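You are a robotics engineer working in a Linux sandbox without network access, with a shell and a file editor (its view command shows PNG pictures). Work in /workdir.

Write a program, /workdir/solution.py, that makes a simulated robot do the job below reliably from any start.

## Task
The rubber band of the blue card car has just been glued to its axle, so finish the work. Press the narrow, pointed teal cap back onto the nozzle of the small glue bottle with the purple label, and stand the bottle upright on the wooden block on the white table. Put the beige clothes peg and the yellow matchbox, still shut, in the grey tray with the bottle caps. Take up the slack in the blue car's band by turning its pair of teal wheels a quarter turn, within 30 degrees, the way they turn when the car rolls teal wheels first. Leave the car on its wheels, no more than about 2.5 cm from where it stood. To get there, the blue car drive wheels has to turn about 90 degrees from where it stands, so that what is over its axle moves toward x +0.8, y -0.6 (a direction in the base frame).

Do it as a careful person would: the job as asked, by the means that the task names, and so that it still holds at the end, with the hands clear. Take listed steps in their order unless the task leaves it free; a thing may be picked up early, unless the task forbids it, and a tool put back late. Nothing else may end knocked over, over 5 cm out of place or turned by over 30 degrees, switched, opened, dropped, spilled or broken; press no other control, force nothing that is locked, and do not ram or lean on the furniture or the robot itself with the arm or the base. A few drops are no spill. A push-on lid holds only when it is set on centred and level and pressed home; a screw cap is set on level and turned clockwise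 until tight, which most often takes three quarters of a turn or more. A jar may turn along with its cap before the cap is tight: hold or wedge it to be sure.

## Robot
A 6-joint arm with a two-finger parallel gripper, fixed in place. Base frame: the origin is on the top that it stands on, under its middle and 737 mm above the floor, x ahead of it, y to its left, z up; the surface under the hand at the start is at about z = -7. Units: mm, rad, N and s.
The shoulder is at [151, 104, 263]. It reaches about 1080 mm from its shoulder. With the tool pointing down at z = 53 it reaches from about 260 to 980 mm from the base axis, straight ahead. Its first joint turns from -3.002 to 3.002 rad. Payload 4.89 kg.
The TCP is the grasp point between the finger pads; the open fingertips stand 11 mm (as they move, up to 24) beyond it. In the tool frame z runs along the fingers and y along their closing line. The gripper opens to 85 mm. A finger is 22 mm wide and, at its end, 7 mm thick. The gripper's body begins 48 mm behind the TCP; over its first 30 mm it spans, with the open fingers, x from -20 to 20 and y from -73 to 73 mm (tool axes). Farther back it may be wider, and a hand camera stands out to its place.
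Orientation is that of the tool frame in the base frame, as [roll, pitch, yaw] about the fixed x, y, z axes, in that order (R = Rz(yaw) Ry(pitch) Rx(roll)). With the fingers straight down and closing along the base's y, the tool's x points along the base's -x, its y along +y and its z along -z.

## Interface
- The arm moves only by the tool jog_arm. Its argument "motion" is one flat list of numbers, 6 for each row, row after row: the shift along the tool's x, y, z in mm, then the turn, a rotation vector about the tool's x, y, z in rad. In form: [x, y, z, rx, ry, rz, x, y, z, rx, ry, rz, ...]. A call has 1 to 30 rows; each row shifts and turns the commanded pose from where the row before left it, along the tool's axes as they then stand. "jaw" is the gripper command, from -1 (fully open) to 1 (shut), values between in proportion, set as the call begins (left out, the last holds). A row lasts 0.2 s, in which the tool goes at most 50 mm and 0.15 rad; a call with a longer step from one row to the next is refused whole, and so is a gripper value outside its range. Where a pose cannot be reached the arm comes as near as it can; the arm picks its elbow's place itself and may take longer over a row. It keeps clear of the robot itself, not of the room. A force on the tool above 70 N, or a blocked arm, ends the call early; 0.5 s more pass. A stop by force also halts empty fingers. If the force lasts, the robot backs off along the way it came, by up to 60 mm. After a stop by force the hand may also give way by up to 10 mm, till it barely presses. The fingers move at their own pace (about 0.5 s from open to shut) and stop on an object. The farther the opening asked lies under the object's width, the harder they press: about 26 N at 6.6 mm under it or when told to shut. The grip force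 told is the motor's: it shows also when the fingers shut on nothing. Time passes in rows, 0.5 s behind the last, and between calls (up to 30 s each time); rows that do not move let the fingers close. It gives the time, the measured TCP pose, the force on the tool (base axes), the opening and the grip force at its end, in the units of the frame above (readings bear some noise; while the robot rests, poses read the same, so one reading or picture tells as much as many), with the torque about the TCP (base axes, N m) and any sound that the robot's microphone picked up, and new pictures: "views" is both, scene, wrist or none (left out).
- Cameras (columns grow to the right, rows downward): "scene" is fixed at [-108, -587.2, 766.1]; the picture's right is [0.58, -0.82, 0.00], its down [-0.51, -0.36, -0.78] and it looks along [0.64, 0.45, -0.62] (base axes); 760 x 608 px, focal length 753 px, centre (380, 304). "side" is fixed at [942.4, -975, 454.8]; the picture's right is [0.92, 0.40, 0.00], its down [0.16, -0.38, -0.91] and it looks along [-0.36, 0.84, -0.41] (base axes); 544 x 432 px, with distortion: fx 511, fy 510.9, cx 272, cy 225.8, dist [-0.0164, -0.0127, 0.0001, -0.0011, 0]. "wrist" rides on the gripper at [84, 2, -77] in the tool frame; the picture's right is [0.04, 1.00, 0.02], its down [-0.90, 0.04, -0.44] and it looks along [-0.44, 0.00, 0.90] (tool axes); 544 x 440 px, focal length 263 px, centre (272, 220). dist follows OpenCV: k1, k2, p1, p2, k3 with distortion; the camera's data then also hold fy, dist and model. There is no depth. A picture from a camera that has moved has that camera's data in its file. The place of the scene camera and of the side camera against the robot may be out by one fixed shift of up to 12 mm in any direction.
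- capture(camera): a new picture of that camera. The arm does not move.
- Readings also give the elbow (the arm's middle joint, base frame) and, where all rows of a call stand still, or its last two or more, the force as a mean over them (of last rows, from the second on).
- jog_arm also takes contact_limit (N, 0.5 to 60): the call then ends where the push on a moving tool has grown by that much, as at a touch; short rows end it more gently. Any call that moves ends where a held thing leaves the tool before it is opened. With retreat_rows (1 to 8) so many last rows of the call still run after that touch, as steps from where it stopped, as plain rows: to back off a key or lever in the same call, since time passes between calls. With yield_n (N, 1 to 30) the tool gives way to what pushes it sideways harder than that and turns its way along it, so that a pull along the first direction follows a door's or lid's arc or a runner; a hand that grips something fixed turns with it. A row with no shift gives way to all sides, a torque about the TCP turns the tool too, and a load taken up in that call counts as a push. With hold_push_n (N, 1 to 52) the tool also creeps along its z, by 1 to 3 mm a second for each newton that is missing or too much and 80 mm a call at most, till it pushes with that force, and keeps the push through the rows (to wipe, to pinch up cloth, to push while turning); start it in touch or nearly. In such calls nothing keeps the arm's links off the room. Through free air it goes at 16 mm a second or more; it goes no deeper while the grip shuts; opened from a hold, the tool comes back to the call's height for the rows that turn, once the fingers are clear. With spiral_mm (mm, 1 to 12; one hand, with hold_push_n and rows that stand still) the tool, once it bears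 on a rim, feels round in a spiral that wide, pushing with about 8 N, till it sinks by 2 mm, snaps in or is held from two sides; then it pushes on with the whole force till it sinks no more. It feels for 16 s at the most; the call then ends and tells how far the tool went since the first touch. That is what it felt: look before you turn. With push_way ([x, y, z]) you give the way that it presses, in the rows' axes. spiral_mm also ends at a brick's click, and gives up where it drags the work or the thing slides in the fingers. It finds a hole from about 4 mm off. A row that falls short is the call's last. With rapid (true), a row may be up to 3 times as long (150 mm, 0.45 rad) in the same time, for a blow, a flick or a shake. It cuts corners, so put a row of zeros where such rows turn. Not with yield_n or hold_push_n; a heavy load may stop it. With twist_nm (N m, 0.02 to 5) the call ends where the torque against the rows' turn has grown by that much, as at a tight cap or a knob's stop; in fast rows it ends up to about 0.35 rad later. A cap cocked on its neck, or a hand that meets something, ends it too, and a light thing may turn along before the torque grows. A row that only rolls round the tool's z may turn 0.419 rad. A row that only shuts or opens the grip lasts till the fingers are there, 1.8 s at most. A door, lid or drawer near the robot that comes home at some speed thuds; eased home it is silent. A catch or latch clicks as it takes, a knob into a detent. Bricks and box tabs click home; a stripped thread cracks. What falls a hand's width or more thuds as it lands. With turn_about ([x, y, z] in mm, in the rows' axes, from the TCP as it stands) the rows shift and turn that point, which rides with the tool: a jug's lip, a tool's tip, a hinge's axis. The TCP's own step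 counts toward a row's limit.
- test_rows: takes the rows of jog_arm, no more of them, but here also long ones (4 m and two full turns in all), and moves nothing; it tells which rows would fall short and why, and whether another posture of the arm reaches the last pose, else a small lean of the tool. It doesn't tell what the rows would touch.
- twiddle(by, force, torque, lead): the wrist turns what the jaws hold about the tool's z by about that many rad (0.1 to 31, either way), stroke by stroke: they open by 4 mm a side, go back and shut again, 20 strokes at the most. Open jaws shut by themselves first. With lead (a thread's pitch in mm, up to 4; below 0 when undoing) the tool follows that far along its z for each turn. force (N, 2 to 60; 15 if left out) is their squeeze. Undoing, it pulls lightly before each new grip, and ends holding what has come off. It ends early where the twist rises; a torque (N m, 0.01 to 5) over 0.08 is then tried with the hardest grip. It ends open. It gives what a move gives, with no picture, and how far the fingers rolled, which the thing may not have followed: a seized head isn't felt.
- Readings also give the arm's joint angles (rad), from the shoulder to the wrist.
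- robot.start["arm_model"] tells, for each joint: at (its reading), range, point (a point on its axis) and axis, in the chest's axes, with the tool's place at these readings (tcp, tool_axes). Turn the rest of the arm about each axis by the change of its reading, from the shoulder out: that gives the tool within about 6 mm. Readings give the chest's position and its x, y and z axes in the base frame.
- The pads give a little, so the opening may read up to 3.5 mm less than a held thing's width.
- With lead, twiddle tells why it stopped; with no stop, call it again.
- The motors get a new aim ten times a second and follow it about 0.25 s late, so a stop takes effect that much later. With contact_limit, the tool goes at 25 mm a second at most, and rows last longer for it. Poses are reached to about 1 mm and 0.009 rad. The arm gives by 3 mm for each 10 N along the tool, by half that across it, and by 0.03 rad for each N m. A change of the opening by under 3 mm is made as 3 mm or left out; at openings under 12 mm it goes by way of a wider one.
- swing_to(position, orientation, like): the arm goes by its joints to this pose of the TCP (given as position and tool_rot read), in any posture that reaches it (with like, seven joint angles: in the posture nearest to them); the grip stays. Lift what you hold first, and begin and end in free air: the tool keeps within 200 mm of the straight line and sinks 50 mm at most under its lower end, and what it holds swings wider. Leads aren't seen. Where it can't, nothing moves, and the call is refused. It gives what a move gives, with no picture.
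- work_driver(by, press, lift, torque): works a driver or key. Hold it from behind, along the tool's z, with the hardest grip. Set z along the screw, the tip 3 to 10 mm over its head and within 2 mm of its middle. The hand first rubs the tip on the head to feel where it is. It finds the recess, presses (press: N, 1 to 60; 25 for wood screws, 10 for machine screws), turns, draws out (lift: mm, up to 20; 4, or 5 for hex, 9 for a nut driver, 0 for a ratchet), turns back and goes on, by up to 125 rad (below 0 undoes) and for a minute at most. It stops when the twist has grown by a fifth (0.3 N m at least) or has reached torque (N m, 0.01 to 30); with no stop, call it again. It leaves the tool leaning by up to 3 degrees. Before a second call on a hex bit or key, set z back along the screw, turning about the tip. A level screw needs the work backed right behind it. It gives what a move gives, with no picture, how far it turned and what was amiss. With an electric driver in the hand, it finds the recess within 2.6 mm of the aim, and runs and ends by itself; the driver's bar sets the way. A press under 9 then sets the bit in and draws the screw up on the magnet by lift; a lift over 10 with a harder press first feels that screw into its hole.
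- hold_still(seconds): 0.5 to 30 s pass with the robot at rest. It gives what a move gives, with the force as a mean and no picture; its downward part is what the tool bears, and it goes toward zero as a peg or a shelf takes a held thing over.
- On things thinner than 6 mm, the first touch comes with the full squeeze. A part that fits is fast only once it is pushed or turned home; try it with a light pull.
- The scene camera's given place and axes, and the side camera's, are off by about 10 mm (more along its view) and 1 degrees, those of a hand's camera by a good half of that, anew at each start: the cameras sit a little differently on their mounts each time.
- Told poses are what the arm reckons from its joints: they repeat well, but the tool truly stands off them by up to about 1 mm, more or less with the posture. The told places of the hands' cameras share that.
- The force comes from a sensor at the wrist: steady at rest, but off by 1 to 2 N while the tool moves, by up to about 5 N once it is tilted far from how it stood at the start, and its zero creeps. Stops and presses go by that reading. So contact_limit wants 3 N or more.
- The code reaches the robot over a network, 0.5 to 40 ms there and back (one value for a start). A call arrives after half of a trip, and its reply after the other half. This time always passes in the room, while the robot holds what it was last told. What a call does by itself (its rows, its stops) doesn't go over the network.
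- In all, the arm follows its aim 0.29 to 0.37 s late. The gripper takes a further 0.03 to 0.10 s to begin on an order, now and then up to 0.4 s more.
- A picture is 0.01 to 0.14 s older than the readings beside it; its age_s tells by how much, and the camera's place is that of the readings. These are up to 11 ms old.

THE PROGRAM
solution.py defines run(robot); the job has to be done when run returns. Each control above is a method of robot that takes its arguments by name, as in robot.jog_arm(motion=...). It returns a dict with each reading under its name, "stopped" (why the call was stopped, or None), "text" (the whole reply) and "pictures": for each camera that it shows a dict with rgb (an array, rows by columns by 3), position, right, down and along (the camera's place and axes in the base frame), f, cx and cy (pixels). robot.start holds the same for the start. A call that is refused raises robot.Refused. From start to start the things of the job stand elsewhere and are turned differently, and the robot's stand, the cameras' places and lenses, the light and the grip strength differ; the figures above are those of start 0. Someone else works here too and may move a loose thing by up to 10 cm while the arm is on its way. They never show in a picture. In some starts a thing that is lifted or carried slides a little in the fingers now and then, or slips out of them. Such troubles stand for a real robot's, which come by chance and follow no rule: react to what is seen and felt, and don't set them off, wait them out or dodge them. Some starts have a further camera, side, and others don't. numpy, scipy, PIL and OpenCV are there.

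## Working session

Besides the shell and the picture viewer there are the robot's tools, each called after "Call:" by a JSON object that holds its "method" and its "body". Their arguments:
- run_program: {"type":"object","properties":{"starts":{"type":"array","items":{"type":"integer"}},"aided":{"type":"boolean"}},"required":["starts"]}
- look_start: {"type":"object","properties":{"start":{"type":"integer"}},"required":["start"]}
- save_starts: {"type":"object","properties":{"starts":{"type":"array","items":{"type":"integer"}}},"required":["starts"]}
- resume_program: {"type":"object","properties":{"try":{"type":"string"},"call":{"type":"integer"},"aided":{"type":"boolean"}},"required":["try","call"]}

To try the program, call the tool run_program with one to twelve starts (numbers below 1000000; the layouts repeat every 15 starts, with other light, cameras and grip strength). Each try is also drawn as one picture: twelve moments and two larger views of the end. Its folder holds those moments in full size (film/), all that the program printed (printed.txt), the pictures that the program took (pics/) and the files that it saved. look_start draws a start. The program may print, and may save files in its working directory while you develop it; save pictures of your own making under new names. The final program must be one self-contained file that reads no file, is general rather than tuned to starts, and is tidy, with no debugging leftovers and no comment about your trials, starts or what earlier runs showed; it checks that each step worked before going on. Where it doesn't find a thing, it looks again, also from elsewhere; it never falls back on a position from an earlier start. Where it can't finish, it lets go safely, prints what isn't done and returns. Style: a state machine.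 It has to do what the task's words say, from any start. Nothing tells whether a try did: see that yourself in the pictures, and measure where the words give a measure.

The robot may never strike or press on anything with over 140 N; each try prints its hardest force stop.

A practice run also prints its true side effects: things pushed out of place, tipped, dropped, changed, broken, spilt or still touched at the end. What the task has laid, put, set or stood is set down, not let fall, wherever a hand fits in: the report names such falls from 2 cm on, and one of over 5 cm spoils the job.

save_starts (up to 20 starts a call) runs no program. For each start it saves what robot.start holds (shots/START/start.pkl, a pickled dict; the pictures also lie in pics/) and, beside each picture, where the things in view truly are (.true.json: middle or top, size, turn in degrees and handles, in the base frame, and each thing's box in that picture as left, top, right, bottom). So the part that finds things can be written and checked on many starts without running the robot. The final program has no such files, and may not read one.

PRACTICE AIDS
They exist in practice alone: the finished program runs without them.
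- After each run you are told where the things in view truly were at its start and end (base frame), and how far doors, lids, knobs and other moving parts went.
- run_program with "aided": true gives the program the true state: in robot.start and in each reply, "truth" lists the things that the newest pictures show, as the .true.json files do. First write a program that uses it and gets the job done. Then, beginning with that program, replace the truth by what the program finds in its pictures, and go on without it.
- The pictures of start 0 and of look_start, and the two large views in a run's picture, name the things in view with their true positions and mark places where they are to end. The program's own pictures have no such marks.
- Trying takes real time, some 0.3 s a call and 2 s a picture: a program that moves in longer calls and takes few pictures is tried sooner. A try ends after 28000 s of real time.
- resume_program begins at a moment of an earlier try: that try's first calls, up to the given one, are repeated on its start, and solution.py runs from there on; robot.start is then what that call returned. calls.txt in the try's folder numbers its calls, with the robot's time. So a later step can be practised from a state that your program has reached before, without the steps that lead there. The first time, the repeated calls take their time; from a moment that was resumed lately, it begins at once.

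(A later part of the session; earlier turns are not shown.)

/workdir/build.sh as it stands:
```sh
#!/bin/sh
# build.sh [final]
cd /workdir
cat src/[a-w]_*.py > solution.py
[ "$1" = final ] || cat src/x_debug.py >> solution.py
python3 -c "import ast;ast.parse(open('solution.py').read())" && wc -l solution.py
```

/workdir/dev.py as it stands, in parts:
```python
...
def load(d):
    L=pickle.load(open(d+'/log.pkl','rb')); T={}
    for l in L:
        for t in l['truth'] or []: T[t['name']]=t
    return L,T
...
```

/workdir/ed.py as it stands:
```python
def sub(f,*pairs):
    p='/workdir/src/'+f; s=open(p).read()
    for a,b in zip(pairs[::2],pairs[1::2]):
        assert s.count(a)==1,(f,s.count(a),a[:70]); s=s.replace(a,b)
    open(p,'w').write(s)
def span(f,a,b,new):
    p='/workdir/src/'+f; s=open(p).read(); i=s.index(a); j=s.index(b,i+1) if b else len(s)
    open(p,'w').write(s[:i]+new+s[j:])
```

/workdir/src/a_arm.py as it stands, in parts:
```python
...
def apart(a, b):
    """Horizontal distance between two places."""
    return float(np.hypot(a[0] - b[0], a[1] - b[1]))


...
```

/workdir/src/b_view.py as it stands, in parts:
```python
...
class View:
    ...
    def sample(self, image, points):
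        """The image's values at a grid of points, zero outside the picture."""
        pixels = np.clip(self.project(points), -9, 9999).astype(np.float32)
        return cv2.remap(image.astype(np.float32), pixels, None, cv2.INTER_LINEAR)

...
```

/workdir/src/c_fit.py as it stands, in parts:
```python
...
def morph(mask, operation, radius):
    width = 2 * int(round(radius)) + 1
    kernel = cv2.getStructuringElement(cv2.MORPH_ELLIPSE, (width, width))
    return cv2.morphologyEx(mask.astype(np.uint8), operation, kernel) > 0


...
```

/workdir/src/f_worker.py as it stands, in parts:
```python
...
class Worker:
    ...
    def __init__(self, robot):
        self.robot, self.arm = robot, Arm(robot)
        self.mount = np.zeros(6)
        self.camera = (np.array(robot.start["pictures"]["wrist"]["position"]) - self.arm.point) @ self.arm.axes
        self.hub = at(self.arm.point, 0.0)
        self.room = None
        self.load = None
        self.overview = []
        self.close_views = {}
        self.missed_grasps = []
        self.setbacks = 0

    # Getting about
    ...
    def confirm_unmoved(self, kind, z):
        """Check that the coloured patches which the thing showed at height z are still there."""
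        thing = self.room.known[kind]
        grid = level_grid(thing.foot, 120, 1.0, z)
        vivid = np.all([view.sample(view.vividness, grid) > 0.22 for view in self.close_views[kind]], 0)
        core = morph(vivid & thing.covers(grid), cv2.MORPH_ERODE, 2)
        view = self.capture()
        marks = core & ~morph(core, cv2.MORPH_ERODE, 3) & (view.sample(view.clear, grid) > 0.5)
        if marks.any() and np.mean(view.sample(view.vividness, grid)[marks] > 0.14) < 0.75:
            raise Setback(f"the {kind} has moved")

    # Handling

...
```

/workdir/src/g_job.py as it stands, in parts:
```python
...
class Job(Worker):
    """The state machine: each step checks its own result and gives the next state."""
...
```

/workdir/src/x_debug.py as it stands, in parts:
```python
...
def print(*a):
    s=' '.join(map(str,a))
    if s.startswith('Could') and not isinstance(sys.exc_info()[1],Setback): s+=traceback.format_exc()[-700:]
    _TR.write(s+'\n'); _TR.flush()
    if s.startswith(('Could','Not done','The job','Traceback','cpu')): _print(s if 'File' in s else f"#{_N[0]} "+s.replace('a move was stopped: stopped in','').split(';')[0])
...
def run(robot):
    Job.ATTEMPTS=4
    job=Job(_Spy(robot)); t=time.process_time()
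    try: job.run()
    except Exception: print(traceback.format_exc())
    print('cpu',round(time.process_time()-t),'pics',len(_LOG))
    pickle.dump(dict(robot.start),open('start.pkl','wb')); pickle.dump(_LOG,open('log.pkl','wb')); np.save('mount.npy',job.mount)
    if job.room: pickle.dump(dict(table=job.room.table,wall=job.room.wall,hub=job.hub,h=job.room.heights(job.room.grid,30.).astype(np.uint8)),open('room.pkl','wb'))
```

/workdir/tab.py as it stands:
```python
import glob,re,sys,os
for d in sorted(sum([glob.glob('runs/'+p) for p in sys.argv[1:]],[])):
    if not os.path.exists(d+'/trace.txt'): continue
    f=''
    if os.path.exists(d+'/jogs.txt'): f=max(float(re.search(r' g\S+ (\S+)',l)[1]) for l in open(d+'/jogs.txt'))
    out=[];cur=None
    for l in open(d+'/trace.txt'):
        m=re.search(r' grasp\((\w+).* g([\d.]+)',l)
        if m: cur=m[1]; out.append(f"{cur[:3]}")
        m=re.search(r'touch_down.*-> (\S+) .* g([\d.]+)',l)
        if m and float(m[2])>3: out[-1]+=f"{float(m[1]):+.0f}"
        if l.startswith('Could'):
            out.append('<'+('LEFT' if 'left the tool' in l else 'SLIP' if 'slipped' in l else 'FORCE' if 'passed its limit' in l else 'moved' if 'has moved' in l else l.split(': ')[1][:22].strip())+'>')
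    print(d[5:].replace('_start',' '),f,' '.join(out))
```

View /workdir/v/m.png

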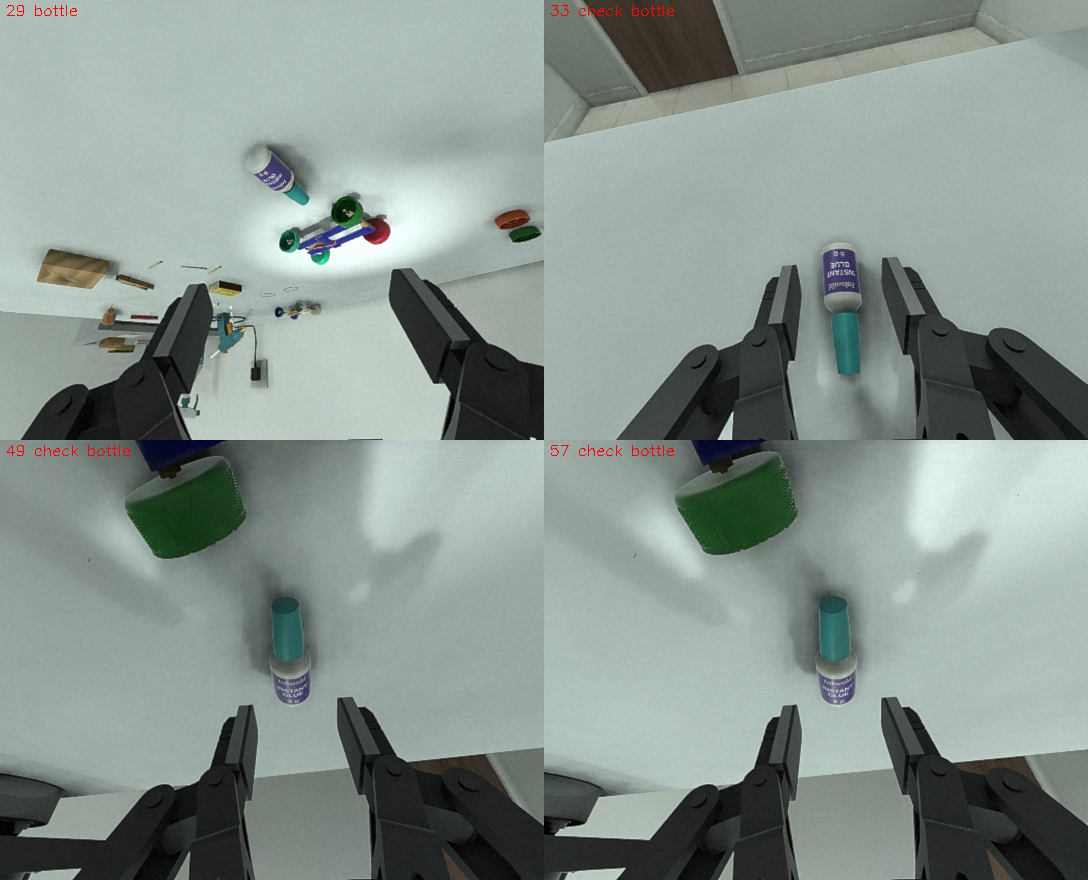

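View /workdir/runs/023_start67/film/06_211s.png

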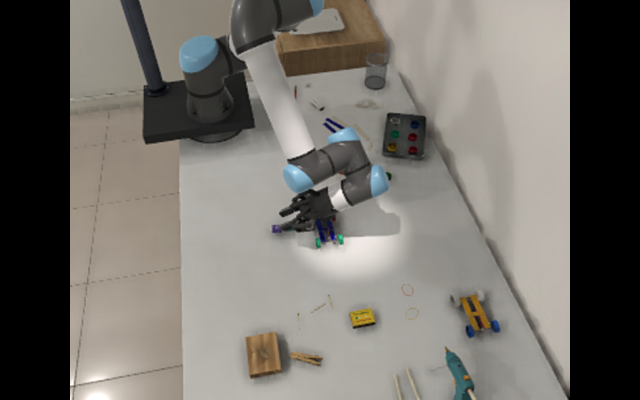

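```bash
cd /workdir && python3 - <<'E'
from ed import *
sub('src/f_worker.py','''        self.missed_grasps = []
''','''        self.missed_grasps = []
        self.doubted = []
''','''        marks = core & ~morph(core, cv2.MORPH_ERODE, 3) & (view.sample(view.clear, grid) > 0.5)
        if marks.any() and np.mean(view.sample(view.vividness, grid)[marks] > 0.14) < 0.75:
            raise''','''        marks = core & ~morph(core, cv2.MORPH_ERODE, 3) & (view.sample(view.clear, grid) > 0.5)
        found_again = any(apart(thing.foot, place) < 3 for place in self.doubted)
        if marks.any() and np.mean(view.sample(view.vividness, grid)[marks] > 0.14) < (0.4 if found_again else 0.75):
            self.doubted.append(thing.foot)
            raise''')
sub('src/x_debug.py','''    Job.ATTEMPTS=4
''','')
E
./build.sh
```

```text
1750 solution.pyTraceback (most recent call last):
  File "<stdin>", line 2, in <module>
  File "/workdir/ed.py", line 2, in sub
    p='/workdir/src/'+f; s=open(p).read()
                           ~~~~^^^
FileNotFoundError: [Errno 2] No such file or directory: '/workdir/src/src/f_worker.py'
```

Call:
{"method": "run_program", "body": {"starts": [301,302,304,307,309,310,311,312]}}

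```text
start 301: the program ran to its end; ended at 474 s after 232 calls; force stops 0; side effects: none; picture: runs/024_start301/film.png
truly, at the start (base frame, mm): instant glue bottle middle [329.0, -340.0, 29.0], turned -114.0 degrees; wooden block top top [505.0, -427.0, 18.0], turned -37.0 degrees; beige clothes peg middle [533.0, -129.0, 2.0], turned -169.0 degrees; cap tray middle [323.0, 388.0, 7.0], turned 117.0 degrees; matchbox middle [711.0, -437.0, 4.0], turned 16.0 degrees; blue car drive wheels middle [449.0, -111.0, 11.0], turned to 0.0 degrees (shut 0.0, open 360.0); matchstick middle [589.0, -310.0, -2.0], turned -99.0 degrees; matchstick middle [468.0, -297.0, -2.0], turned -67.0 degrees; wooden block middle [505.0, -427.0, 7.0], turned -43.0 degrees; matchstick middle [540.0, -223.0, -2.0], turned -43.0 degrees; jaw of the beige clothes peg middle [529.0, -121.0, 2.0], turned to -0.0 degrees (shut 0.0, open 20.0); instant glue cap middle [323.0, -243.0, 11.0], turned -95.0 degrees; matchbox tray middle [711.0, -437.0, 2.0], slid to 0.0 (shut 0.0, open 41.0); rubber band middle [437.0, -96.0, 13.0]; rubber band middle [708.0, -159.0, -2.0]; rubber band car middle [419.0, -87.0, 13.0], turned -43.0 degrees
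truly, at the end (base frame, mm): instant glue bottle middle [505.0, -426.0, 49.0], turned -96.0 degrees; wooden block top top [505.0, -427.0, 18.0], turned -37.0 degrees; beige clothes peg middle [338.0, 363.0, 5.0], turned -77.0 degrees; cap tray middle [323.0, 388.0, 7.0], turned 117.0 degrees; matchbox middle [308.0, 417.0, 8.0], turned 73.0 degrees; blue car drive wheels middle [464.0, -126.0, 11.0], turned to 93.5 degrees (shut 0.0, open 360.0); rubber band car middle [435.0, -101.0, 13.0], turned -43.0 degrees; rubber band middle [452.0, -110.0, 13.0]; blue car front wheels middle [405.0, -76.0, 11.0], turned to -3.0 degrees (shut 0.0, open 360.0); matchstick middle [540.0, -223.0, -2.0], turned -43.0 degrees; matchstick middle [468.0, -297.0, -2.0], turned -67.0 degrees; pierced orange bottle cap middle [403.0, 112.0, 3.0], turned -45.0 degrees; rubber band middle [670.0, -111.0, -2.0]; wheel and axle middle [331.0, 117.0, 28.0], turned -43.0 degrees; matchstick middle [589.0, -310.0, -2.0], turned -99.0 degrees; pierced green bottle cap middle [451.0, 168.0, 3.0], turned -13.0 degrees
truly, parts that move: blue car drive wheels turns from 0 (shut) to 360 (open) degrees: 0 at the start, -0.5 to 95.1 on the way, 93.5 at the end; jaw of the beige clothes peg turns from 0 (shut) to 20 (open) degrees: -0 at the start, -0 to 2.2 on the way, -0 at the end; matchbox tray slides from 0 (shut) to 41 (open) mm: 0 at the start, 0 to 0 on the way, 0 at the end; blue car front wheels turns from 0 (shut) to 360 (open) degrees: 0 at the start, -3 to 0 on the way, -3 at the end; yellow car front wheels turns from 0 (shut) to 360 (open) degrees: -0 at the start, -0 to -0 on the way, -0 at the end; glue gun switch slides from 0 (shut) to 12 (open) mm: 0 at the start, 0 to 0 on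 the way, 0 at the end; glue gun trigger slides from 0 (shut) to 10 (open) mm: -0 at the start, -0 to -0 on the way, -0 at the end; jaw of the red clothes peg turns from 0 (shut) to 20 (open) degrees: -0 at the start, -0 to -0 on the way, -0 at the end
#142 Could not put the peg in the tray: the peg has moved
#232 The job is done.
#232 cpu 64 pics 60

start 302: the program ran to its end; ended at 512 s after 279 calls; force stops 0; side effects: none; picture: runs/024_start302/film.png
truly, at the start (base frame, mm): instant glue bottle middle [330.0, -398.0, 26.0], turned 92.0 degrees; wooden block top top [631.0, -528.0, 14.0], turned -36.0 degrees; beige clothes peg middle [620.0, -383.0, -2.0], turned 19.0 degrees; cap tray middle [487.0, 292.0, 3.0], turned -37.0 degrees; matchbox middle [655.0, -251.0, 1.0], turned 122.0 degrees; blue car drive wheels middle [572.0, -209.0, 7.0], turned to -0.0 degrees (shut 0.0, open 360.0); pierced orange bottle cap middle [546.0, 17.0, -1.0], turned -89.0 degrees; wheel and axle middle [452.0, 22.0, 25.0], turned -42.0 degrees; blue car front wheels middle [512.0, -160.0, 8.0], turned to -0.0 degrees (shut 0.0, open 360.0); wheel and axle middle [490.0, 77.0, 25.0], turned -12.0 degrees; rubber band car middle [542.0, -184.0, 9.0], turned -42.0 degrees; pierced green bottle cap middle [566.0, 70.0, -1.0], turned 15.0 degrees; rubber band middle [560.0, -194.0, 10.0]; reed sleeve middle [394.0, 66.0, -4.0], turned -115.0 degrees; reed sleeve middle [413.0, 86.0, -4.0], turned -101.0 degrees; card offcut middle [313.0, -61.0, -6.0], turned 79.0 degrees
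truly, at the end (base frame, mm): instant glue bottle middle [630.0, -528.0, 46.0], turned 102.0 degrees; wooden block top top [631.0, -528.0, 14.0], turned -36.0 degrees; beige clothes peg middle [462.0, 309.0, 2.0], turned 128.0 degrees; cap tray middle [487.0, 292.0, 3.0], turned -37.0 degrees; matchbox middle [511.0, 269.0, 5.0], turned 143.0 degrees; blue car drive wheels middle [587.0, -224.0, 7.0], turned to 89.6 degrees (shut 0.0, open 360.0); rubber band car middle [557.0, -199.0, 9.0], turned -43.0 degrees; rubber band middle [575.0, -208.0, 10.0]; blue car front wheels middle [527.0, -174.0, 8.0], turned to 85.4 degrees (shut 0.0, open 360.0); pierced orange bottle cap middle [546.0, 17.0, -1.0], turned -89.0 degrees; rubber band middle [795.0, -208.0, -6.0]; wheel and axle middle [452.0, 22.0, 25.0], turned -42.0 degrees; matchstick middle [664.0, -423.0, -5.0], turned 0.0 degrees; matchstick middle [768.0, -358.0, -5.0], turned -62.0 degrees; matchstick middle [660.0, -443.0, -5.0], turned -27.0 degrees; pierced green bottle cap middle [566.0, 70.0, -1.0], turned 15.0 degrees
truly, parts that move: blue car drive wheels turns from 0 (shut) to 360 (open) degrees: -0 at the start, -4.6 to 89.9 on the way, 89.6 at the end; blue car front wheels turns from 0 (shut) to 360 (open) degrees: -0 at the start, -0.1 to 85.7 on the way, 85.4 at the end; matchbox tray slides from 0 (shut) to 41 (open) mm: 0 at the start, 0 to 0 on the way, 0 at the end; jaw of the beige clothes peg turns from 0 (shut) to 20 (open) degrees: -0 at the start, -0 to -0 on the way, -0 at the end
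#96 Could not stand the bottle on the block:  row 10: the held thing left the tool
#122 Could not stand the bottle on the block:  row 8: the held thing left the tool
#279 The job is done.
#279 cpu 62 pics 69

start 304: the program ran to its end; ended at 493 s after 242 calls; force stops 0; side effects: none; picture: runs/024_start304/film.png
truly, at the start (base frame, mm): instant glue bottle middle [694.0, 131.0, 27.0], turned -143.0 degrees; wooden block top top [891.0, 183.0, 15.0], turned 12.0 degrees; beige clothes peg middle [877.0, 504.0, -4.0], turned 99.0 degrees; cap tray middle [182.0, 666.0, 2.0], turned -171.0 degrees; matchbox middle [675.0, 346.0, -1.0], turned 1.0 degrees; blue car drive wheels middle [575.0, 376.0, 6.0], turned to 0.0 degrees (shut 0.0, open 360.0); blue car front wheels middle [487.0, 362.0, 7.0], turned to 0.0 degrees (shut 0.0, open 360.0); rubber band car middle [531.0, 369.0, 9.0], turned 6.0 degrees; rubber band middle [553.0, 377.0, 9.0]; wheel and axle middle [287.0, 449.0, 26.0], turned 6.0 degrees; pierced orange bottle cap middle [358.0, 510.0, -3.0], turned -43.0 degrees; card offcut middle [231.0, 386.0, -8.0], turned 19.0 degrees; card offcut middle [215.0, 324.0, -8.0], turned 75.0 degrees; instant glue cap middle [600.0, 151.0, 7.0], turned -52.0 degrees; matchbox tray middle [675.0, 346.0, -4.0], slid to 0.0 (shut 0.0, open 47.0); wheel and axle middle [269.0, 523.0, 26.0], turned 36.0 degrees
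truly, at the end (base frame, mm): instant glue bottle middle [890.0, 184.0, 51.0], turned -140.0 degrees; wooden block top top [891.0, 183.0, 15.0], turned 12.0 degrees; beige clothes peg middle [215.0, 665.0, 0.0], turned 92.0 degrees; cap tray middle [182.0, 666.0, 2.0], turned -171.0 degrees; matchbox middle [148.0, 660.0, 3.0], turned 84.0 degrees; blue car drive wheels middle [596.0, 379.0, 6.0], turned to 79.8 degrees (shut 0.0, open 360.0); rubber band car middle [552.0, 372.0, 9.0], turned 6.0 degrees; rubber band middle [574.0, 380.0, 9.0]; blue car front wheels middle [508.0, 365.0, 7.0], turned to 0.3 degrees (shut 0.0, open 360.0); matchstick middle [761.0, 348.0, -8.0], turned -1.0 degrees; pierced orange bottle cap middle [358.0, 510.0, -3.0], turned -43.0 degrees; matchstick end middle [783.0, 348.0, -8.0], turned -1.0 degrees; matchstick middle [772.0, 270.0, -8.0], turned 25.0 degrees; wheel and axle middle [287.0, 449.0, 26.0], turned 6.0 degrees; rubber band middle [744.0, 566.0, -8.0]; matchstick middle [820.0, 327.0, -8.0], turned -18.0 degrees
truly, parts that move: blue car drive wheels turns from 0 (shut) to 360 (open) degrees: 0 at the start, -1 to 81 on the way, 79.8 at the end; blue car front wheels turns from 0 (shut) to 360 (open) degrees: 0 at the start, 0 to 0.3 on the way, 0.3 at the end; matchbox tray slides from 0 (shut) to 47 (open) mm: 0 at the start, 0 to 0 on the way, 0 at the end; jaw of the beige clothes peg turns from 0 (shut) to 20 (open) degrees: -0 at the start, -0 to -0 on the way, -0 at the end; yellow car front wheels turns from 0 (shut) to 360 (open) degrees: -0 at the start, -0 to -0 on the way, -0 at the end; yellow car drive wheels turns from 0 (shut) to 360 (open) degrees: -0 at the start, -0 to -0 on the way, -0 at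 the end; glue gun switch slides from 0 (shut) to 14 (open) mm: 0 at the start, 0 to 0 on the way, 0 at the end; glue gun trigger slides from 0 (shut) to 12 (open) mm: -0 at the start, -0 to -0 on the way, -0 at the end
#156 Could not put the peg in the tray: the peg has moved
#242 The job is done.
#242 cpu 85 pics 63

start 307: the program ran to its end; ended at 518 s after 252 calls; force stops 0; side effects: none; picture: runs/024_start307/film.png
truly, at the start (base frame, mm): instant glue bottle middle [526.0, 106.0, 35.0], turned -11.0 degrees; wooden block top top [890.0, 42.0, 23.0], turned 5.0 degrees; beige clothes peg middle [923.0, 136.0, 5.0], turned -117.0 degrees; cap tray middle [238.0, 614.0, 10.0], turned 158.0 degrees; matchbox middle [851.0, 293.0, 7.0], turned 89.0 degrees; blue car drive wheels middle [609.0, 267.0, 15.0], turned to -0.0 degrees (shut 0.0, open 360.0); bottle cap middle [281.0, 558.0, 10.0], turned -2.0 degrees; wheel and axle middle [332.0, 447.0, 34.0], turned 29.0 degrees; short card strip middle [249.0, 493.0, 0.0], turned -33.0 degrees; short card strip middle [231.0, 454.0, 0.0], turned 19.0 degrees; bottle cap middle [223.0, 586.0, 10.0], turned 38.0 degrees; bottle cap middle [313.0, 617.0, 10.0], turned -122.0 degrees; pierced green bottle cap middle [402.0, 499.0, 6.0], turned 55.0 degrees; reed sleeve middle [260.0, 398.0, 3.0], turned 82.0 degrees; wheel and axle middle [340.0, 373.0, 34.0], turned -1.0 degrees; long card strip middle [177.0, 483.0, 0.0], turned 17.0 degrees
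truly, at the end (base frame, mm): instant glue bottle middle [890.0, 42.0, 58.0], turned -19.0 degrees; wooden block top top [890.0, 42.0, 23.0], turned 5.0 degrees; beige clothes peg middle [201.0, 634.0, 9.0], turned -31.0 degrees; cap tray middle [238.0, 614.0, 10.0], turned 158.0 degrees; matchbox middle [266.0, 599.0, 12.0], turned 164.0 degrees; blue car drive wheels middle [630.0, 267.0, 15.0], turned to 82.5 degrees (shut 0.0, open 360.0); rubber band car middle [587.0, 266.0, 17.0], turned -2.0 degrees; rubber band middle [609.0, 271.0, 17.0]; blue car front wheels middle [544.0, 265.0, 16.0], turned to 75.9 degrees (shut 0.0, open 360.0); matchstick middle [781.0, 229.0, 1.0], turned 1.0 degrees; matchstick middle [793.0, 199.0, 1.0], turned -68.0 degrees; matchstick end middle [803.0, 229.0, 1.0], turned 1.0 degrees; pierced orange bottle cap middle [407.0, 430.0, 6.0], turned -7.0 degrees; rubber band middle [796.0, 430.0, 0.0]; matchstick middle [815.0, 140.0, 1.0], turned -7.0 degrees; wheel and axle middle [340.0, 373.0, 34.0], turned -1.0 degrees
truly, parts that move: blue car drive wheels turns from 0 (shut) to 360 (open) degrees: -0 at the start, -0.5 to 83.5 on the way, 82.5 at the end; blue car front wheels turns from 0 (shut) to 360 (open) degrees: -0 at the start, -0 to 76.8 on the way, 75.9 at the end; matchbox tray slides from 0 (shut) to 46 (open) mm: 0 at the start, 0 to 0 on the way, 0 at the end; jaw of the beige clothes peg turns from 0 (shut) to 20 (open) degrees: -0 at the start, -0 to -0 on the way, -0 at the end; glue gun switch slides from 0 (shut) to 14 (open) mm: 0 at the start, 0 to 0 on the way, 0 at the end
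#139 Could not put the peg in the tray: the peg has moved
#252 The job is done.
#252 cpu 80 pics 63

start 309: the program ran to its end; ended at 417 s after 209 calls; force stops 0; side effects: none; picture: runs/024_start309/film.png
truly, at the start (base frame, mm): instant glue bottle middle [418.0, -420.0, 32.0], turned 46.0 degrees; wooden block top top [523.0, -370.0, 21.0], turned -32.0 degrees; beige clothes peg middle [628.0, -260.0, 5.0], turned -108.0 degrees; cap tray middle [282.0, 407.0, 9.0], turned 145.0 degrees; matchbox middle [491.0, -140.0, 7.0], turned -103.0 degrees; blue car drive wheels middle [441.0, -52.0, 14.0], turned to -0.0 degrees (shut 0.0, open 360.0); wooden block middle [523.0, -370.0, 10.0], turned -38.0 degrees; instant glue cap middle [309.0, -214.0, 14.0], turned -37.0 degrees; matchstick middle [540.0, -256.0, 1.0], turned -74.0 degrees; matchstick middle [502.0, -195.0, 1.0], turned -8.0 degrees; matchbox tray middle [491.0, -140.0, 5.0], slid to 0.0 (shut 0.0, open 42.0); matchstick middle [583.0, -217.0, 1.0], turned -47.0 degrees; jaw of the beige clothes peg middle [619.0, -260.0, 5.0], turned to -0.0 degrees (shut 0.0, open 20.0)
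truly, at the end (base frame, mm): instant glue bottle middle [523.0, -370.0, 53.0], turned 84.0 degrees; wooden block top top [523.0, -370.0, 21.0], turned -32.0 degrees; beige clothes peg middle [302.0, 386.0, 9.0], turned 49.0 degrees; cap tray middle [282.0, 407.0, 9.0], turned 145.0 degrees; matchbox middle [257.0, 424.0, 11.0], turned 47.0 degrees; blue car drive wheels middle [457.0, -65.0, 14.0], turned to 87.2 degrees (shut 0.0, open 360.0); rubber band middle [444.0, -50.0, 16.0]; rubber band car middle [425.0, -42.0, 16.0], turned -38.0 degrees; blue car front wheels middle [393.0, -19.0, 14.0], turned to -3.1 degrees (shut 0.0, open 360.0); matchstick middle [502.0, -195.0, 1.0], turned -8.0 degrees; pierced orange bottle cap middle [396.0, 171.0, 5.0], turned -76.0 degrees; rubber band middle [666.0, -35.0, 1.0]; matchstick middle [583.0, -217.0, 1.0], turned -47.0 degrees; matchstick middle [540.0, -256.0, 1.0], turned -74.0 degrees; wheel and axle middle [303.0, 172.0, 31.0], turned -38.0 degrees; pierced green bottle cap middle [425.0, 231.0, 5.0], turned -50.0 degrees
truly, parts that move: blue car drive wheels turns from 0 (shut) to 360 (open) degrees: -0 at the start, -1.7 to 90.5 on the way, 87.2 at the end; matchbox tray slides from 0 (shut) to 42 (open) mm: 0 at the start, 0 to 0 on the way, 0 at the end; jaw of the beige clothes peg turns from 0 (shut) to 20 (open) degrees: -0 at the start, -0 to -0 on the way, -0 at the end; blue car front wheels turns from 0 (shut) to 360 (open) degrees: -0 at the start, -3.1 to -0 on the way, -3.1 at the end
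#209 The job is done.
#209 cpu 56 pics 53

start 310: the program ran to its end; ended at 432 s after 219 calls; force stops 0; side effects: none; picture: runs/024_start310/film.png
truly, at the start (base frame, mm): instant glue bottle middle [682.0, -74.0, 23.0], turned 37.0 degrees; wooden block top top [860.0, 80.0, 11.0], turned 7.0 degrees; beige clothes peg middle [862.0, 203.0, -5.0], turned 81.0 degrees; cap tray middle [254.0, 563.0, 0.0], turned 5.0 degrees; matchbox middle [969.0, 157.0, -3.0], turned 161.0 degrees; blue car drive wheels middle [593.0, 276.0, 4.0], turned to 0.0 degrees (shut 0.0, open 360.0); wheel and axle middle [341.0, 364.0, 22.0], turned 1.0 degrees; pierced orange bottle cap middle [408.0, 409.0, -4.0], turned -23.0 degrees; wheel and axle middle [330.0, 431.0, 22.0], turned 31.0 degrees; pierced green bottle cap middle [415.0, 472.0, -4.0], turned 92.0 degrees; blue car front wheels middle [513.0, 271.0, 5.0], turned to -0.0 degrees (shut 0.0, open 360.0); reed sleeve middle [267.0, 356.0, -7.0], turned 102.0 degrees; rubber band car middle [553.0, 273.0, 6.0], turned 1.0 degrees; reed sleeve middle [266.0, 384.0, -7.0], turned -94.0 degrees; card offcut middle [294.0, 273.0, -9.0], turned 5.0 degrees; rubber band middle [573.0, 279.0, 7.0]
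truly, at the end (base frame, mm): instant glue bottle middle [860.0, 80.0, 44.0], turned 48.0 degrees; wooden block top top [860.0, 80.0, 11.0], turned 7.0 degrees; beige clothes peg middle [224.0, 566.0, -1.0], turned -93.0 degrees; cap tray middle [254.0, 563.0, 0.0], turned 5.0 degrees; matchbox middle [286.0, 565.0, 1.0], turned -92.0 degrees; blue car drive wheels middle [614.0, 277.0, 4.0], turned to 88.9 degrees (shut 0.0, open 360.0); rubber band middle [594.0, 280.0, 7.0]; rubber band car middle [574.0, 274.0, 6.0], turned 1.0 degrees; blue car front wheels middle [534.0, 271.0, 5.0], turned to 0.3 degrees (shut 0.0, open 360.0); matchstick middle [744.0, 289.0, -9.0], turned 6.0 degrees; matchstick middle [787.0, 280.0, -9.0], turned 73.0 degrees; pierced orange bottle cap middle [408.0, 409.0, -4.0], turned -23.0 degrees; matchstick middle [744.0, 138.0, -9.0], turned -46.0 degrees; rubber band middle [758.0, 434.0, -9.0]; pierced green bottle cap middle [415.0, 472.0, -4.0], turned 92.0 degrees; wheel and axle middle [341.0, 364.0, 22.0], turned 1.0 degrees
truly, parts that move: blue car drive wheels turns from 0 (shut) to 360 (open) degrees: 0 at the start, -2.1 to 89.2 on the way, 88.9 at the end; blue car front wheels turns from 0 (shut) to 360 (open) degrees: -0 at the start, -0.1 to 0.6 on the way, 0.3 at the end; jaw of the beige clothes peg turns from 0 (shut) to 20 (open) degrees: -0 at the start, -0 to -0 on the way, -0 at the end; matchbox tray slides from 0 (shut) to 42 (open) mm: 0 at the start, 0 to 0 on the way, 0 at the end; glue gun switch slides from 0 (shut) to 12 (open) mm: 0 at the start, 0 to 0 on the way, 0 at the end; jaw of the red clothes peg turns from 0 (shut) to 20 (open) degrees: -0 at the start, -0 to -0 on the way, -0 at the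 end
#219 The job is done.
#219 cpu 61 pics 55

start 311: the program ran to its end; ended at 510 s after 239 calls; force stops 0; side effects: none; picture: runs/024_start311/film.png
truly, at the start (base frame, mm): instant glue bottle middle [535.0, 107.0, 30.0], turned 133.0 degrees; wooden block top top [924.0, 6.0, 18.0], turned 2.0 degrees; beige clothes peg middle [918.0, 259.0, 0.0], turned -147.0 degrees; cap tray middle [262.0, 633.0, 5.0], turned -9.0 degrees; matchbox middle [900.0, 338.0, 2.0], turned -95.0 degrees; blue car drive wheels middle [650.0, 244.0, 10.0], turned to -0.0 degrees (shut 0.0, open 360.0); blue car front wheels middle [563.0, 244.0, 10.0], turned to -0.0 degrees (shut 0.0, open 360.0); card offcut middle [313.0, 250.0, -5.0], turned 99.0 degrees; wheel and axle middle [383.0, 361.0, 29.0], turned -4.0 degrees; rubber band car middle [606.0, 244.0, 12.0], turned -4.0 degrees; card offcut middle [304.0, 287.0, -5.0], turned 29.0 degrees; rubber band middle [628.0, 248.0, 12.0]; reed sleeve middle [301.0, 359.0, -3.0], turned 9.0 degrees; pierced orange bottle cap middle [465.0, 417.0, 0.0], turned -3.0 degrees; wheel and axle middle [377.0, 435.0, 29.0], turned 26.0 degrees; reed sleeve middle [303.0, 390.0, -3.0], turned 44.0 degrees
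truly, at the end (base frame, mm): instant glue bottle middle [924.0, 6.0, 53.0], turned 124.0 degrees; wooden block top top [924.0, 6.0, 18.0], turned 2.0 degrees; beige clothes peg middle [230.0, 641.0, 4.0], turned -106.0 degrees; cap tray middle [262.0, 633.0, 5.0], turned -9.0 degrees; matchbox middle [295.0, 628.0, 7.0], turned -106.0 degrees; blue car drive wheels middle [670.0, 243.0, 10.0], turned to 80.0 degrees (shut 0.0, open 360.0); rubber band car middle [626.0, 243.0, 12.0], turned -4.0 degrees; rubber band middle [648.0, 247.0, 12.0]; blue car front wheels middle [583.0, 244.0, 10.0], turned to 0.3 degrees (shut 0.0, open 360.0); matchstick middle [810.0, 190.0, -4.0], turned 55.0 degrees; matchstick end middle [823.0, 208.0, -4.0], turned 55.0 degrees; pierced orange bottle cap middle [465.0, 417.0, 0.0], turned -3.0 degrees; matchstick middle [827.0, 99.0, -4.0], turned -70.0 degrees; rubber band middle [844.0, 401.0, -5.0]; wheel and axle middle [383.0, 361.0, 29.0], turned -4.0 degrees; pierced green bottle cap middle [465.0, 480.0, 0.0], turned 22.0 degrees
truly, parts that move: blue car drive wheels turns from 0 (shut) to 360 (open) degrees: -0 at the start, -0.9 to 80.9 on the way, 80 at the end; blue car front wheels turns from 0 (shut) to 360 (open) degrees: -0 at the start, -0 to 0.3 on the way, 0.3 at the end; jaw of the beige clothes peg turns from 0 (shut) to 20 (open) degrees: -0 at the start, -0 to -0 on the way, -0 at the end; matchbox tray slides from 0 (shut) to 46 (open) mm: 0 at the start, 0 to 0 on the way, 0 at the end; yellow car front wheels turns from 0 (shut) to 360 (open) degrees: -0 at the start, -0 to -0 on the way, -0 at the end; glue gun switch slides from 0 (shut) to 14 (open) mm: 0 at the start, 0 to 0 on the way, 0 at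 the end; glue gun trigger slides from 0 (shut) to 12 (open) mm: -0 at the start, -0 to -0 on the way, -0 at the end
#150 Could not put the peg in the tray:  row 13: the held thing left the tool
#239 The job is done.
#239 cpu 89 pics 60

start 312: the program ran to its end; ended at 487 s after 233 calls; force stops 0; side effects: none; picture: runs/024_start312/film.png
truly, at the start (base frame, mm): instant glue bottle middle [465.0, 38.0, 25.0], turned 66.0 degrees; wooden block top top [845.0, -55.0, 14.0], turned -1.0 degrees; beige clothes peg middle [699.0, 201.0, -3.0], turned 100.0 degrees; cap tray middle [212.0, 514.0, 2.0], turned 166.0 degrees; matchbox middle [998.0, 128.0, 0.0], turned -165.0 degrees; blue car drive wheels middle [604.0, 176.0, 6.0], turned to -0.0 degrees (shut 0.0, open 360.0); instant glue cap middle [568.0, -23.0, 6.0], turned -43.0 degrees; rubber band car middle [564.0, 178.0, 8.0], turned -7.0 degrees; blue car front wheels middle [524.0, 181.0, 7.0], turned to -0.0 degrees (shut 0.0, open 360.0); matchstick middle [727.0, 31.0, -7.0], turned -52.0 degrees; rubber band middle [585.0, 181.0, 9.0]; card offcut middle [354.0, 147.0, -7.0], turned 91.0 degrees; matchstick middle [752.0, 91.0, -7.0], turned 26.0 degrees; wooden block middle [845.0, -55.0, 3.0], turned -7.0 degrees
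truly, at the end (base frame, mm): instant glue bottle middle [844.0, -55.0, 46.0], turned 67.0 degrees; wooden block top top [845.0, -55.0, 14.0], turned -1.0 degrees; beige clothes peg middle [183.0, 523.0, 1.0], turned -113.0 degrees; cap tray middle [212.0, 514.0, 2.0], turned 166.0 degrees; matchbox middle [241.0, 501.0, 3.0], turned -111.0 degrees; blue car drive wheels middle [625.0, 174.0, 6.0], turned to 86.6 degrees (shut 0.0, open 360.0); rubber band car middle [584.0, 176.0, 8.0], turned -7.0 degrees; rubber band middle [605.0, 179.0, 9.0]; blue car front wheels middle [545.0, 179.0, 7.0], turned to -1.8 degrees (shut 0.0, open 360.0); matchstick middle [752.0, 91.0, -7.0], turned 26.0 degrees; matchstick end middle [770.0, 100.0, -7.0], turned 26.0 degrees; matchstick middle [727.0, 31.0, -7.0], turned -52.0 degrees; pierced orange bottle cap middle [435.0, 339.0, -2.0], turned -51.0 degrees; matchstick end middle [739.0, 15.0, -7.0], turned -52.0 degrees; matchstick middle [815.0, 124.0, -7.0], turned -2.0 degrees; rubber band middle [790.0, 311.0, -7.0]
truly, parts that move: blue car drive wheels turns from 0 (shut) to 360 (open) degrees: -0 at the start, -1.6 to 88 on the way, 86.6 at the end; blue car front wheels turns from 0 (shut) to 360 (open) degrees: -0 at the start, -1.8 to 0.1 on the way, -1.8 at the end; jaw of the beige clothes peg turns from 0 (shut) to 20 (open) degrees: -0 at the start, -0 to 1.5 on the way, -0 at the end; matchbox tray slides from 0 (shut) to 42 (open) mm: 0 at the start, 0 to 0 on the way, 0 at the end; yellow car front wheels turns from 0 (shut) to 360 (open) degrees: -0 at the start, -0 to -0 on the way, -0 at the end; glue gun switch slides from 0 (shut) to 13 (open) mm: 0 at the start, 0 to 0 on the way, 0 at the end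; glue gun trigger slides from 0 (shut) to 11 (open) mm: -0 at the start, -0 to -0 on the way, -0 at the end
#143 Could not put the peg in the tray:  row 9: the held thing left the tool
#233 The job is done.
#233 cpu 73 pics 60
```

```bash
cd /workdir && python3 - <<'E'
from ed import *
sub('f_worker.py','''        self.missed_grasps = []
''','''        self.missed_grasps = []
        self.doubted = []
''','''        marks = core & ~morph(core, cv2.MORPH_ERODE, 3) & (view.sample(view.clear, grid) > 0.5)
        if marks.any() and np.mean(view.sample(view.vividness, grid)[marks] > 0.14) < 0.75:
            raise''','''        marks = core & ~morph(core, cv2.MORPH_ERODE, 3) & (view.sample(view.clear, grid) > 0.5)
        found_again = any(apart(thing.foot, place) < 3 for place in self.doubted)
        if marks.any() and np.mean(view.sample(view.vividness, grid)[marks] > 0.14) < (0.4 if found_again else 0.75):
            self.doubted.append(thing.foot)
            raise''')
sub('x_debug.py','''    Job.ATTEMPTS=4
''','')
E
./build.sh; python3 tab.py '024*'; python3 - <<'E'
import json,glob
for s in (0,1,4,7,11):
    for f in sorted(glob.glob(f'/workdir/shots/{s}/pics/*scene*.true.json')):
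        T=json.load(open(f))
        T=T if isinstance(T,list) else T.get('things',T)
        for t in T:
            if 'blue car drive' in t['name'] or t['name']=='rubber band car': print(s,{k:v for k,v in t.items() if k!='box'})
E
```

```text
1752 solution.py
024 301 79.1 cap+1 bot+0 <moved> peg-0 mat-1 car
024 302 38.1 cap+5 bot <LEFT> bot <LEFT> bot+3 peg+0 mat-0 car
024 304 50.2 cap+5 bot+0 peg-0 <moved> peg+0 mat+0 car
024 307 33.7 cap+3 bot+0 <moved> peg-0 peg+0 mat+0 car
024 309 50.1 cap+5 bot-0 peg-0 mat-0 car
024 310 46.0 cap+3 bot+0 peg-0 mat-1 car
024 311 71.2 cap+4 bot+0 peg <LEFT> peg+0 mat+0 car
024 312 21.7 cap+5 bot-0 peg <LEFT> peg-0 mat+7 car
0 {'name': 'blue car drive wheels', 'centre': [524.0, -103.0, 7.0], 'handles': [[506.0, -125.0, 7.0]], 'moves': 'turns', 'axis': [0.64, 0.77, 0.0], 'pivot': [523.0, -105.0, 7.0], 'now': -0.0, 'shut_open': [0.0, 360.0]}
0 {'name': 'rubber band car', 'centre': [492.0, -79.0, 10.0], 'size': [85.0, 45.0, 8.0], 'yaw': -40.0, 'tilt': 0, 'foot_top_z': [5.0, 14.0]}
1 {'name': 'blue car drive wheels', 'centre': [449.0, -111.0, 11.0], 'handles': [[430.0, -132.0, 11.0]], 'moves': 'turns', 'axis': [0.68, 0.74, 0.0], 'pivot': [447.0, -113.0, 11.0], 'now': 0.0, 'shut_open': [0.0, 360.0]}
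1 {'name': 'rubber band car', 'centre': [419.0, -87.0, 13.0], 'size': [82.0, 43.0, 8.0], 'yaw': -43.0, 'tilt': 0, 'foot_top_z': [9.0, 17.0]}
4 {'name': 'blue car drive wheels', 'centre': [575.0, 376.0, 6.0], 'handles': [[578.0, 344.0, 6.0]], 'moves': 'turns', 'axis': [-0.1, 0.99, 0.0], 'pivot': [575.0, 373.0, 6.0], 'now': 0.0, 'shut_open': [0.0, 360.0]}
7 {'name': 'blue car drive wheels', 'centre': [609.0, 267.0, 15.0], 'handles': [[608.0, 236.0, 15.0]], 'moves': 'turns', 'axis': [0.02, 1.0, 0.0], 'pivot': [609.0, 265.0, 15.0], 'now': -0.0, 'shut_open': [0.0, 360.0]}
7 {'name': 'rubber band car', 'centre': [566.0, 266.0, 17.0], 'size': [92.0, 49.0, 9.0], 'yaw': -1.0, 'tilt': 0, 'foot_top_z': [13.0, 22.0]}
11 {'name': 'blue car drive wheels', 'centre': [650.0, 244.0, 10.0], 'handles': [[648.0, 212.0, 10.0]], 'moves': 'turns', 'axis': [0.06, 1.0, 0.0], 'pivot': [649.0, 241.0, 10.0], 'now': -0.0, 'shut_open': [0.0, 360.0]}
11 {'name': 'rubber band car', 'centre': [606.0, 244.0, 12.0], 'size': [93.0, 49.0, 9.0], 'yaw': -4.0, 'tilt': 0, 'foot_top_z': [7.0, 17.0]}
```

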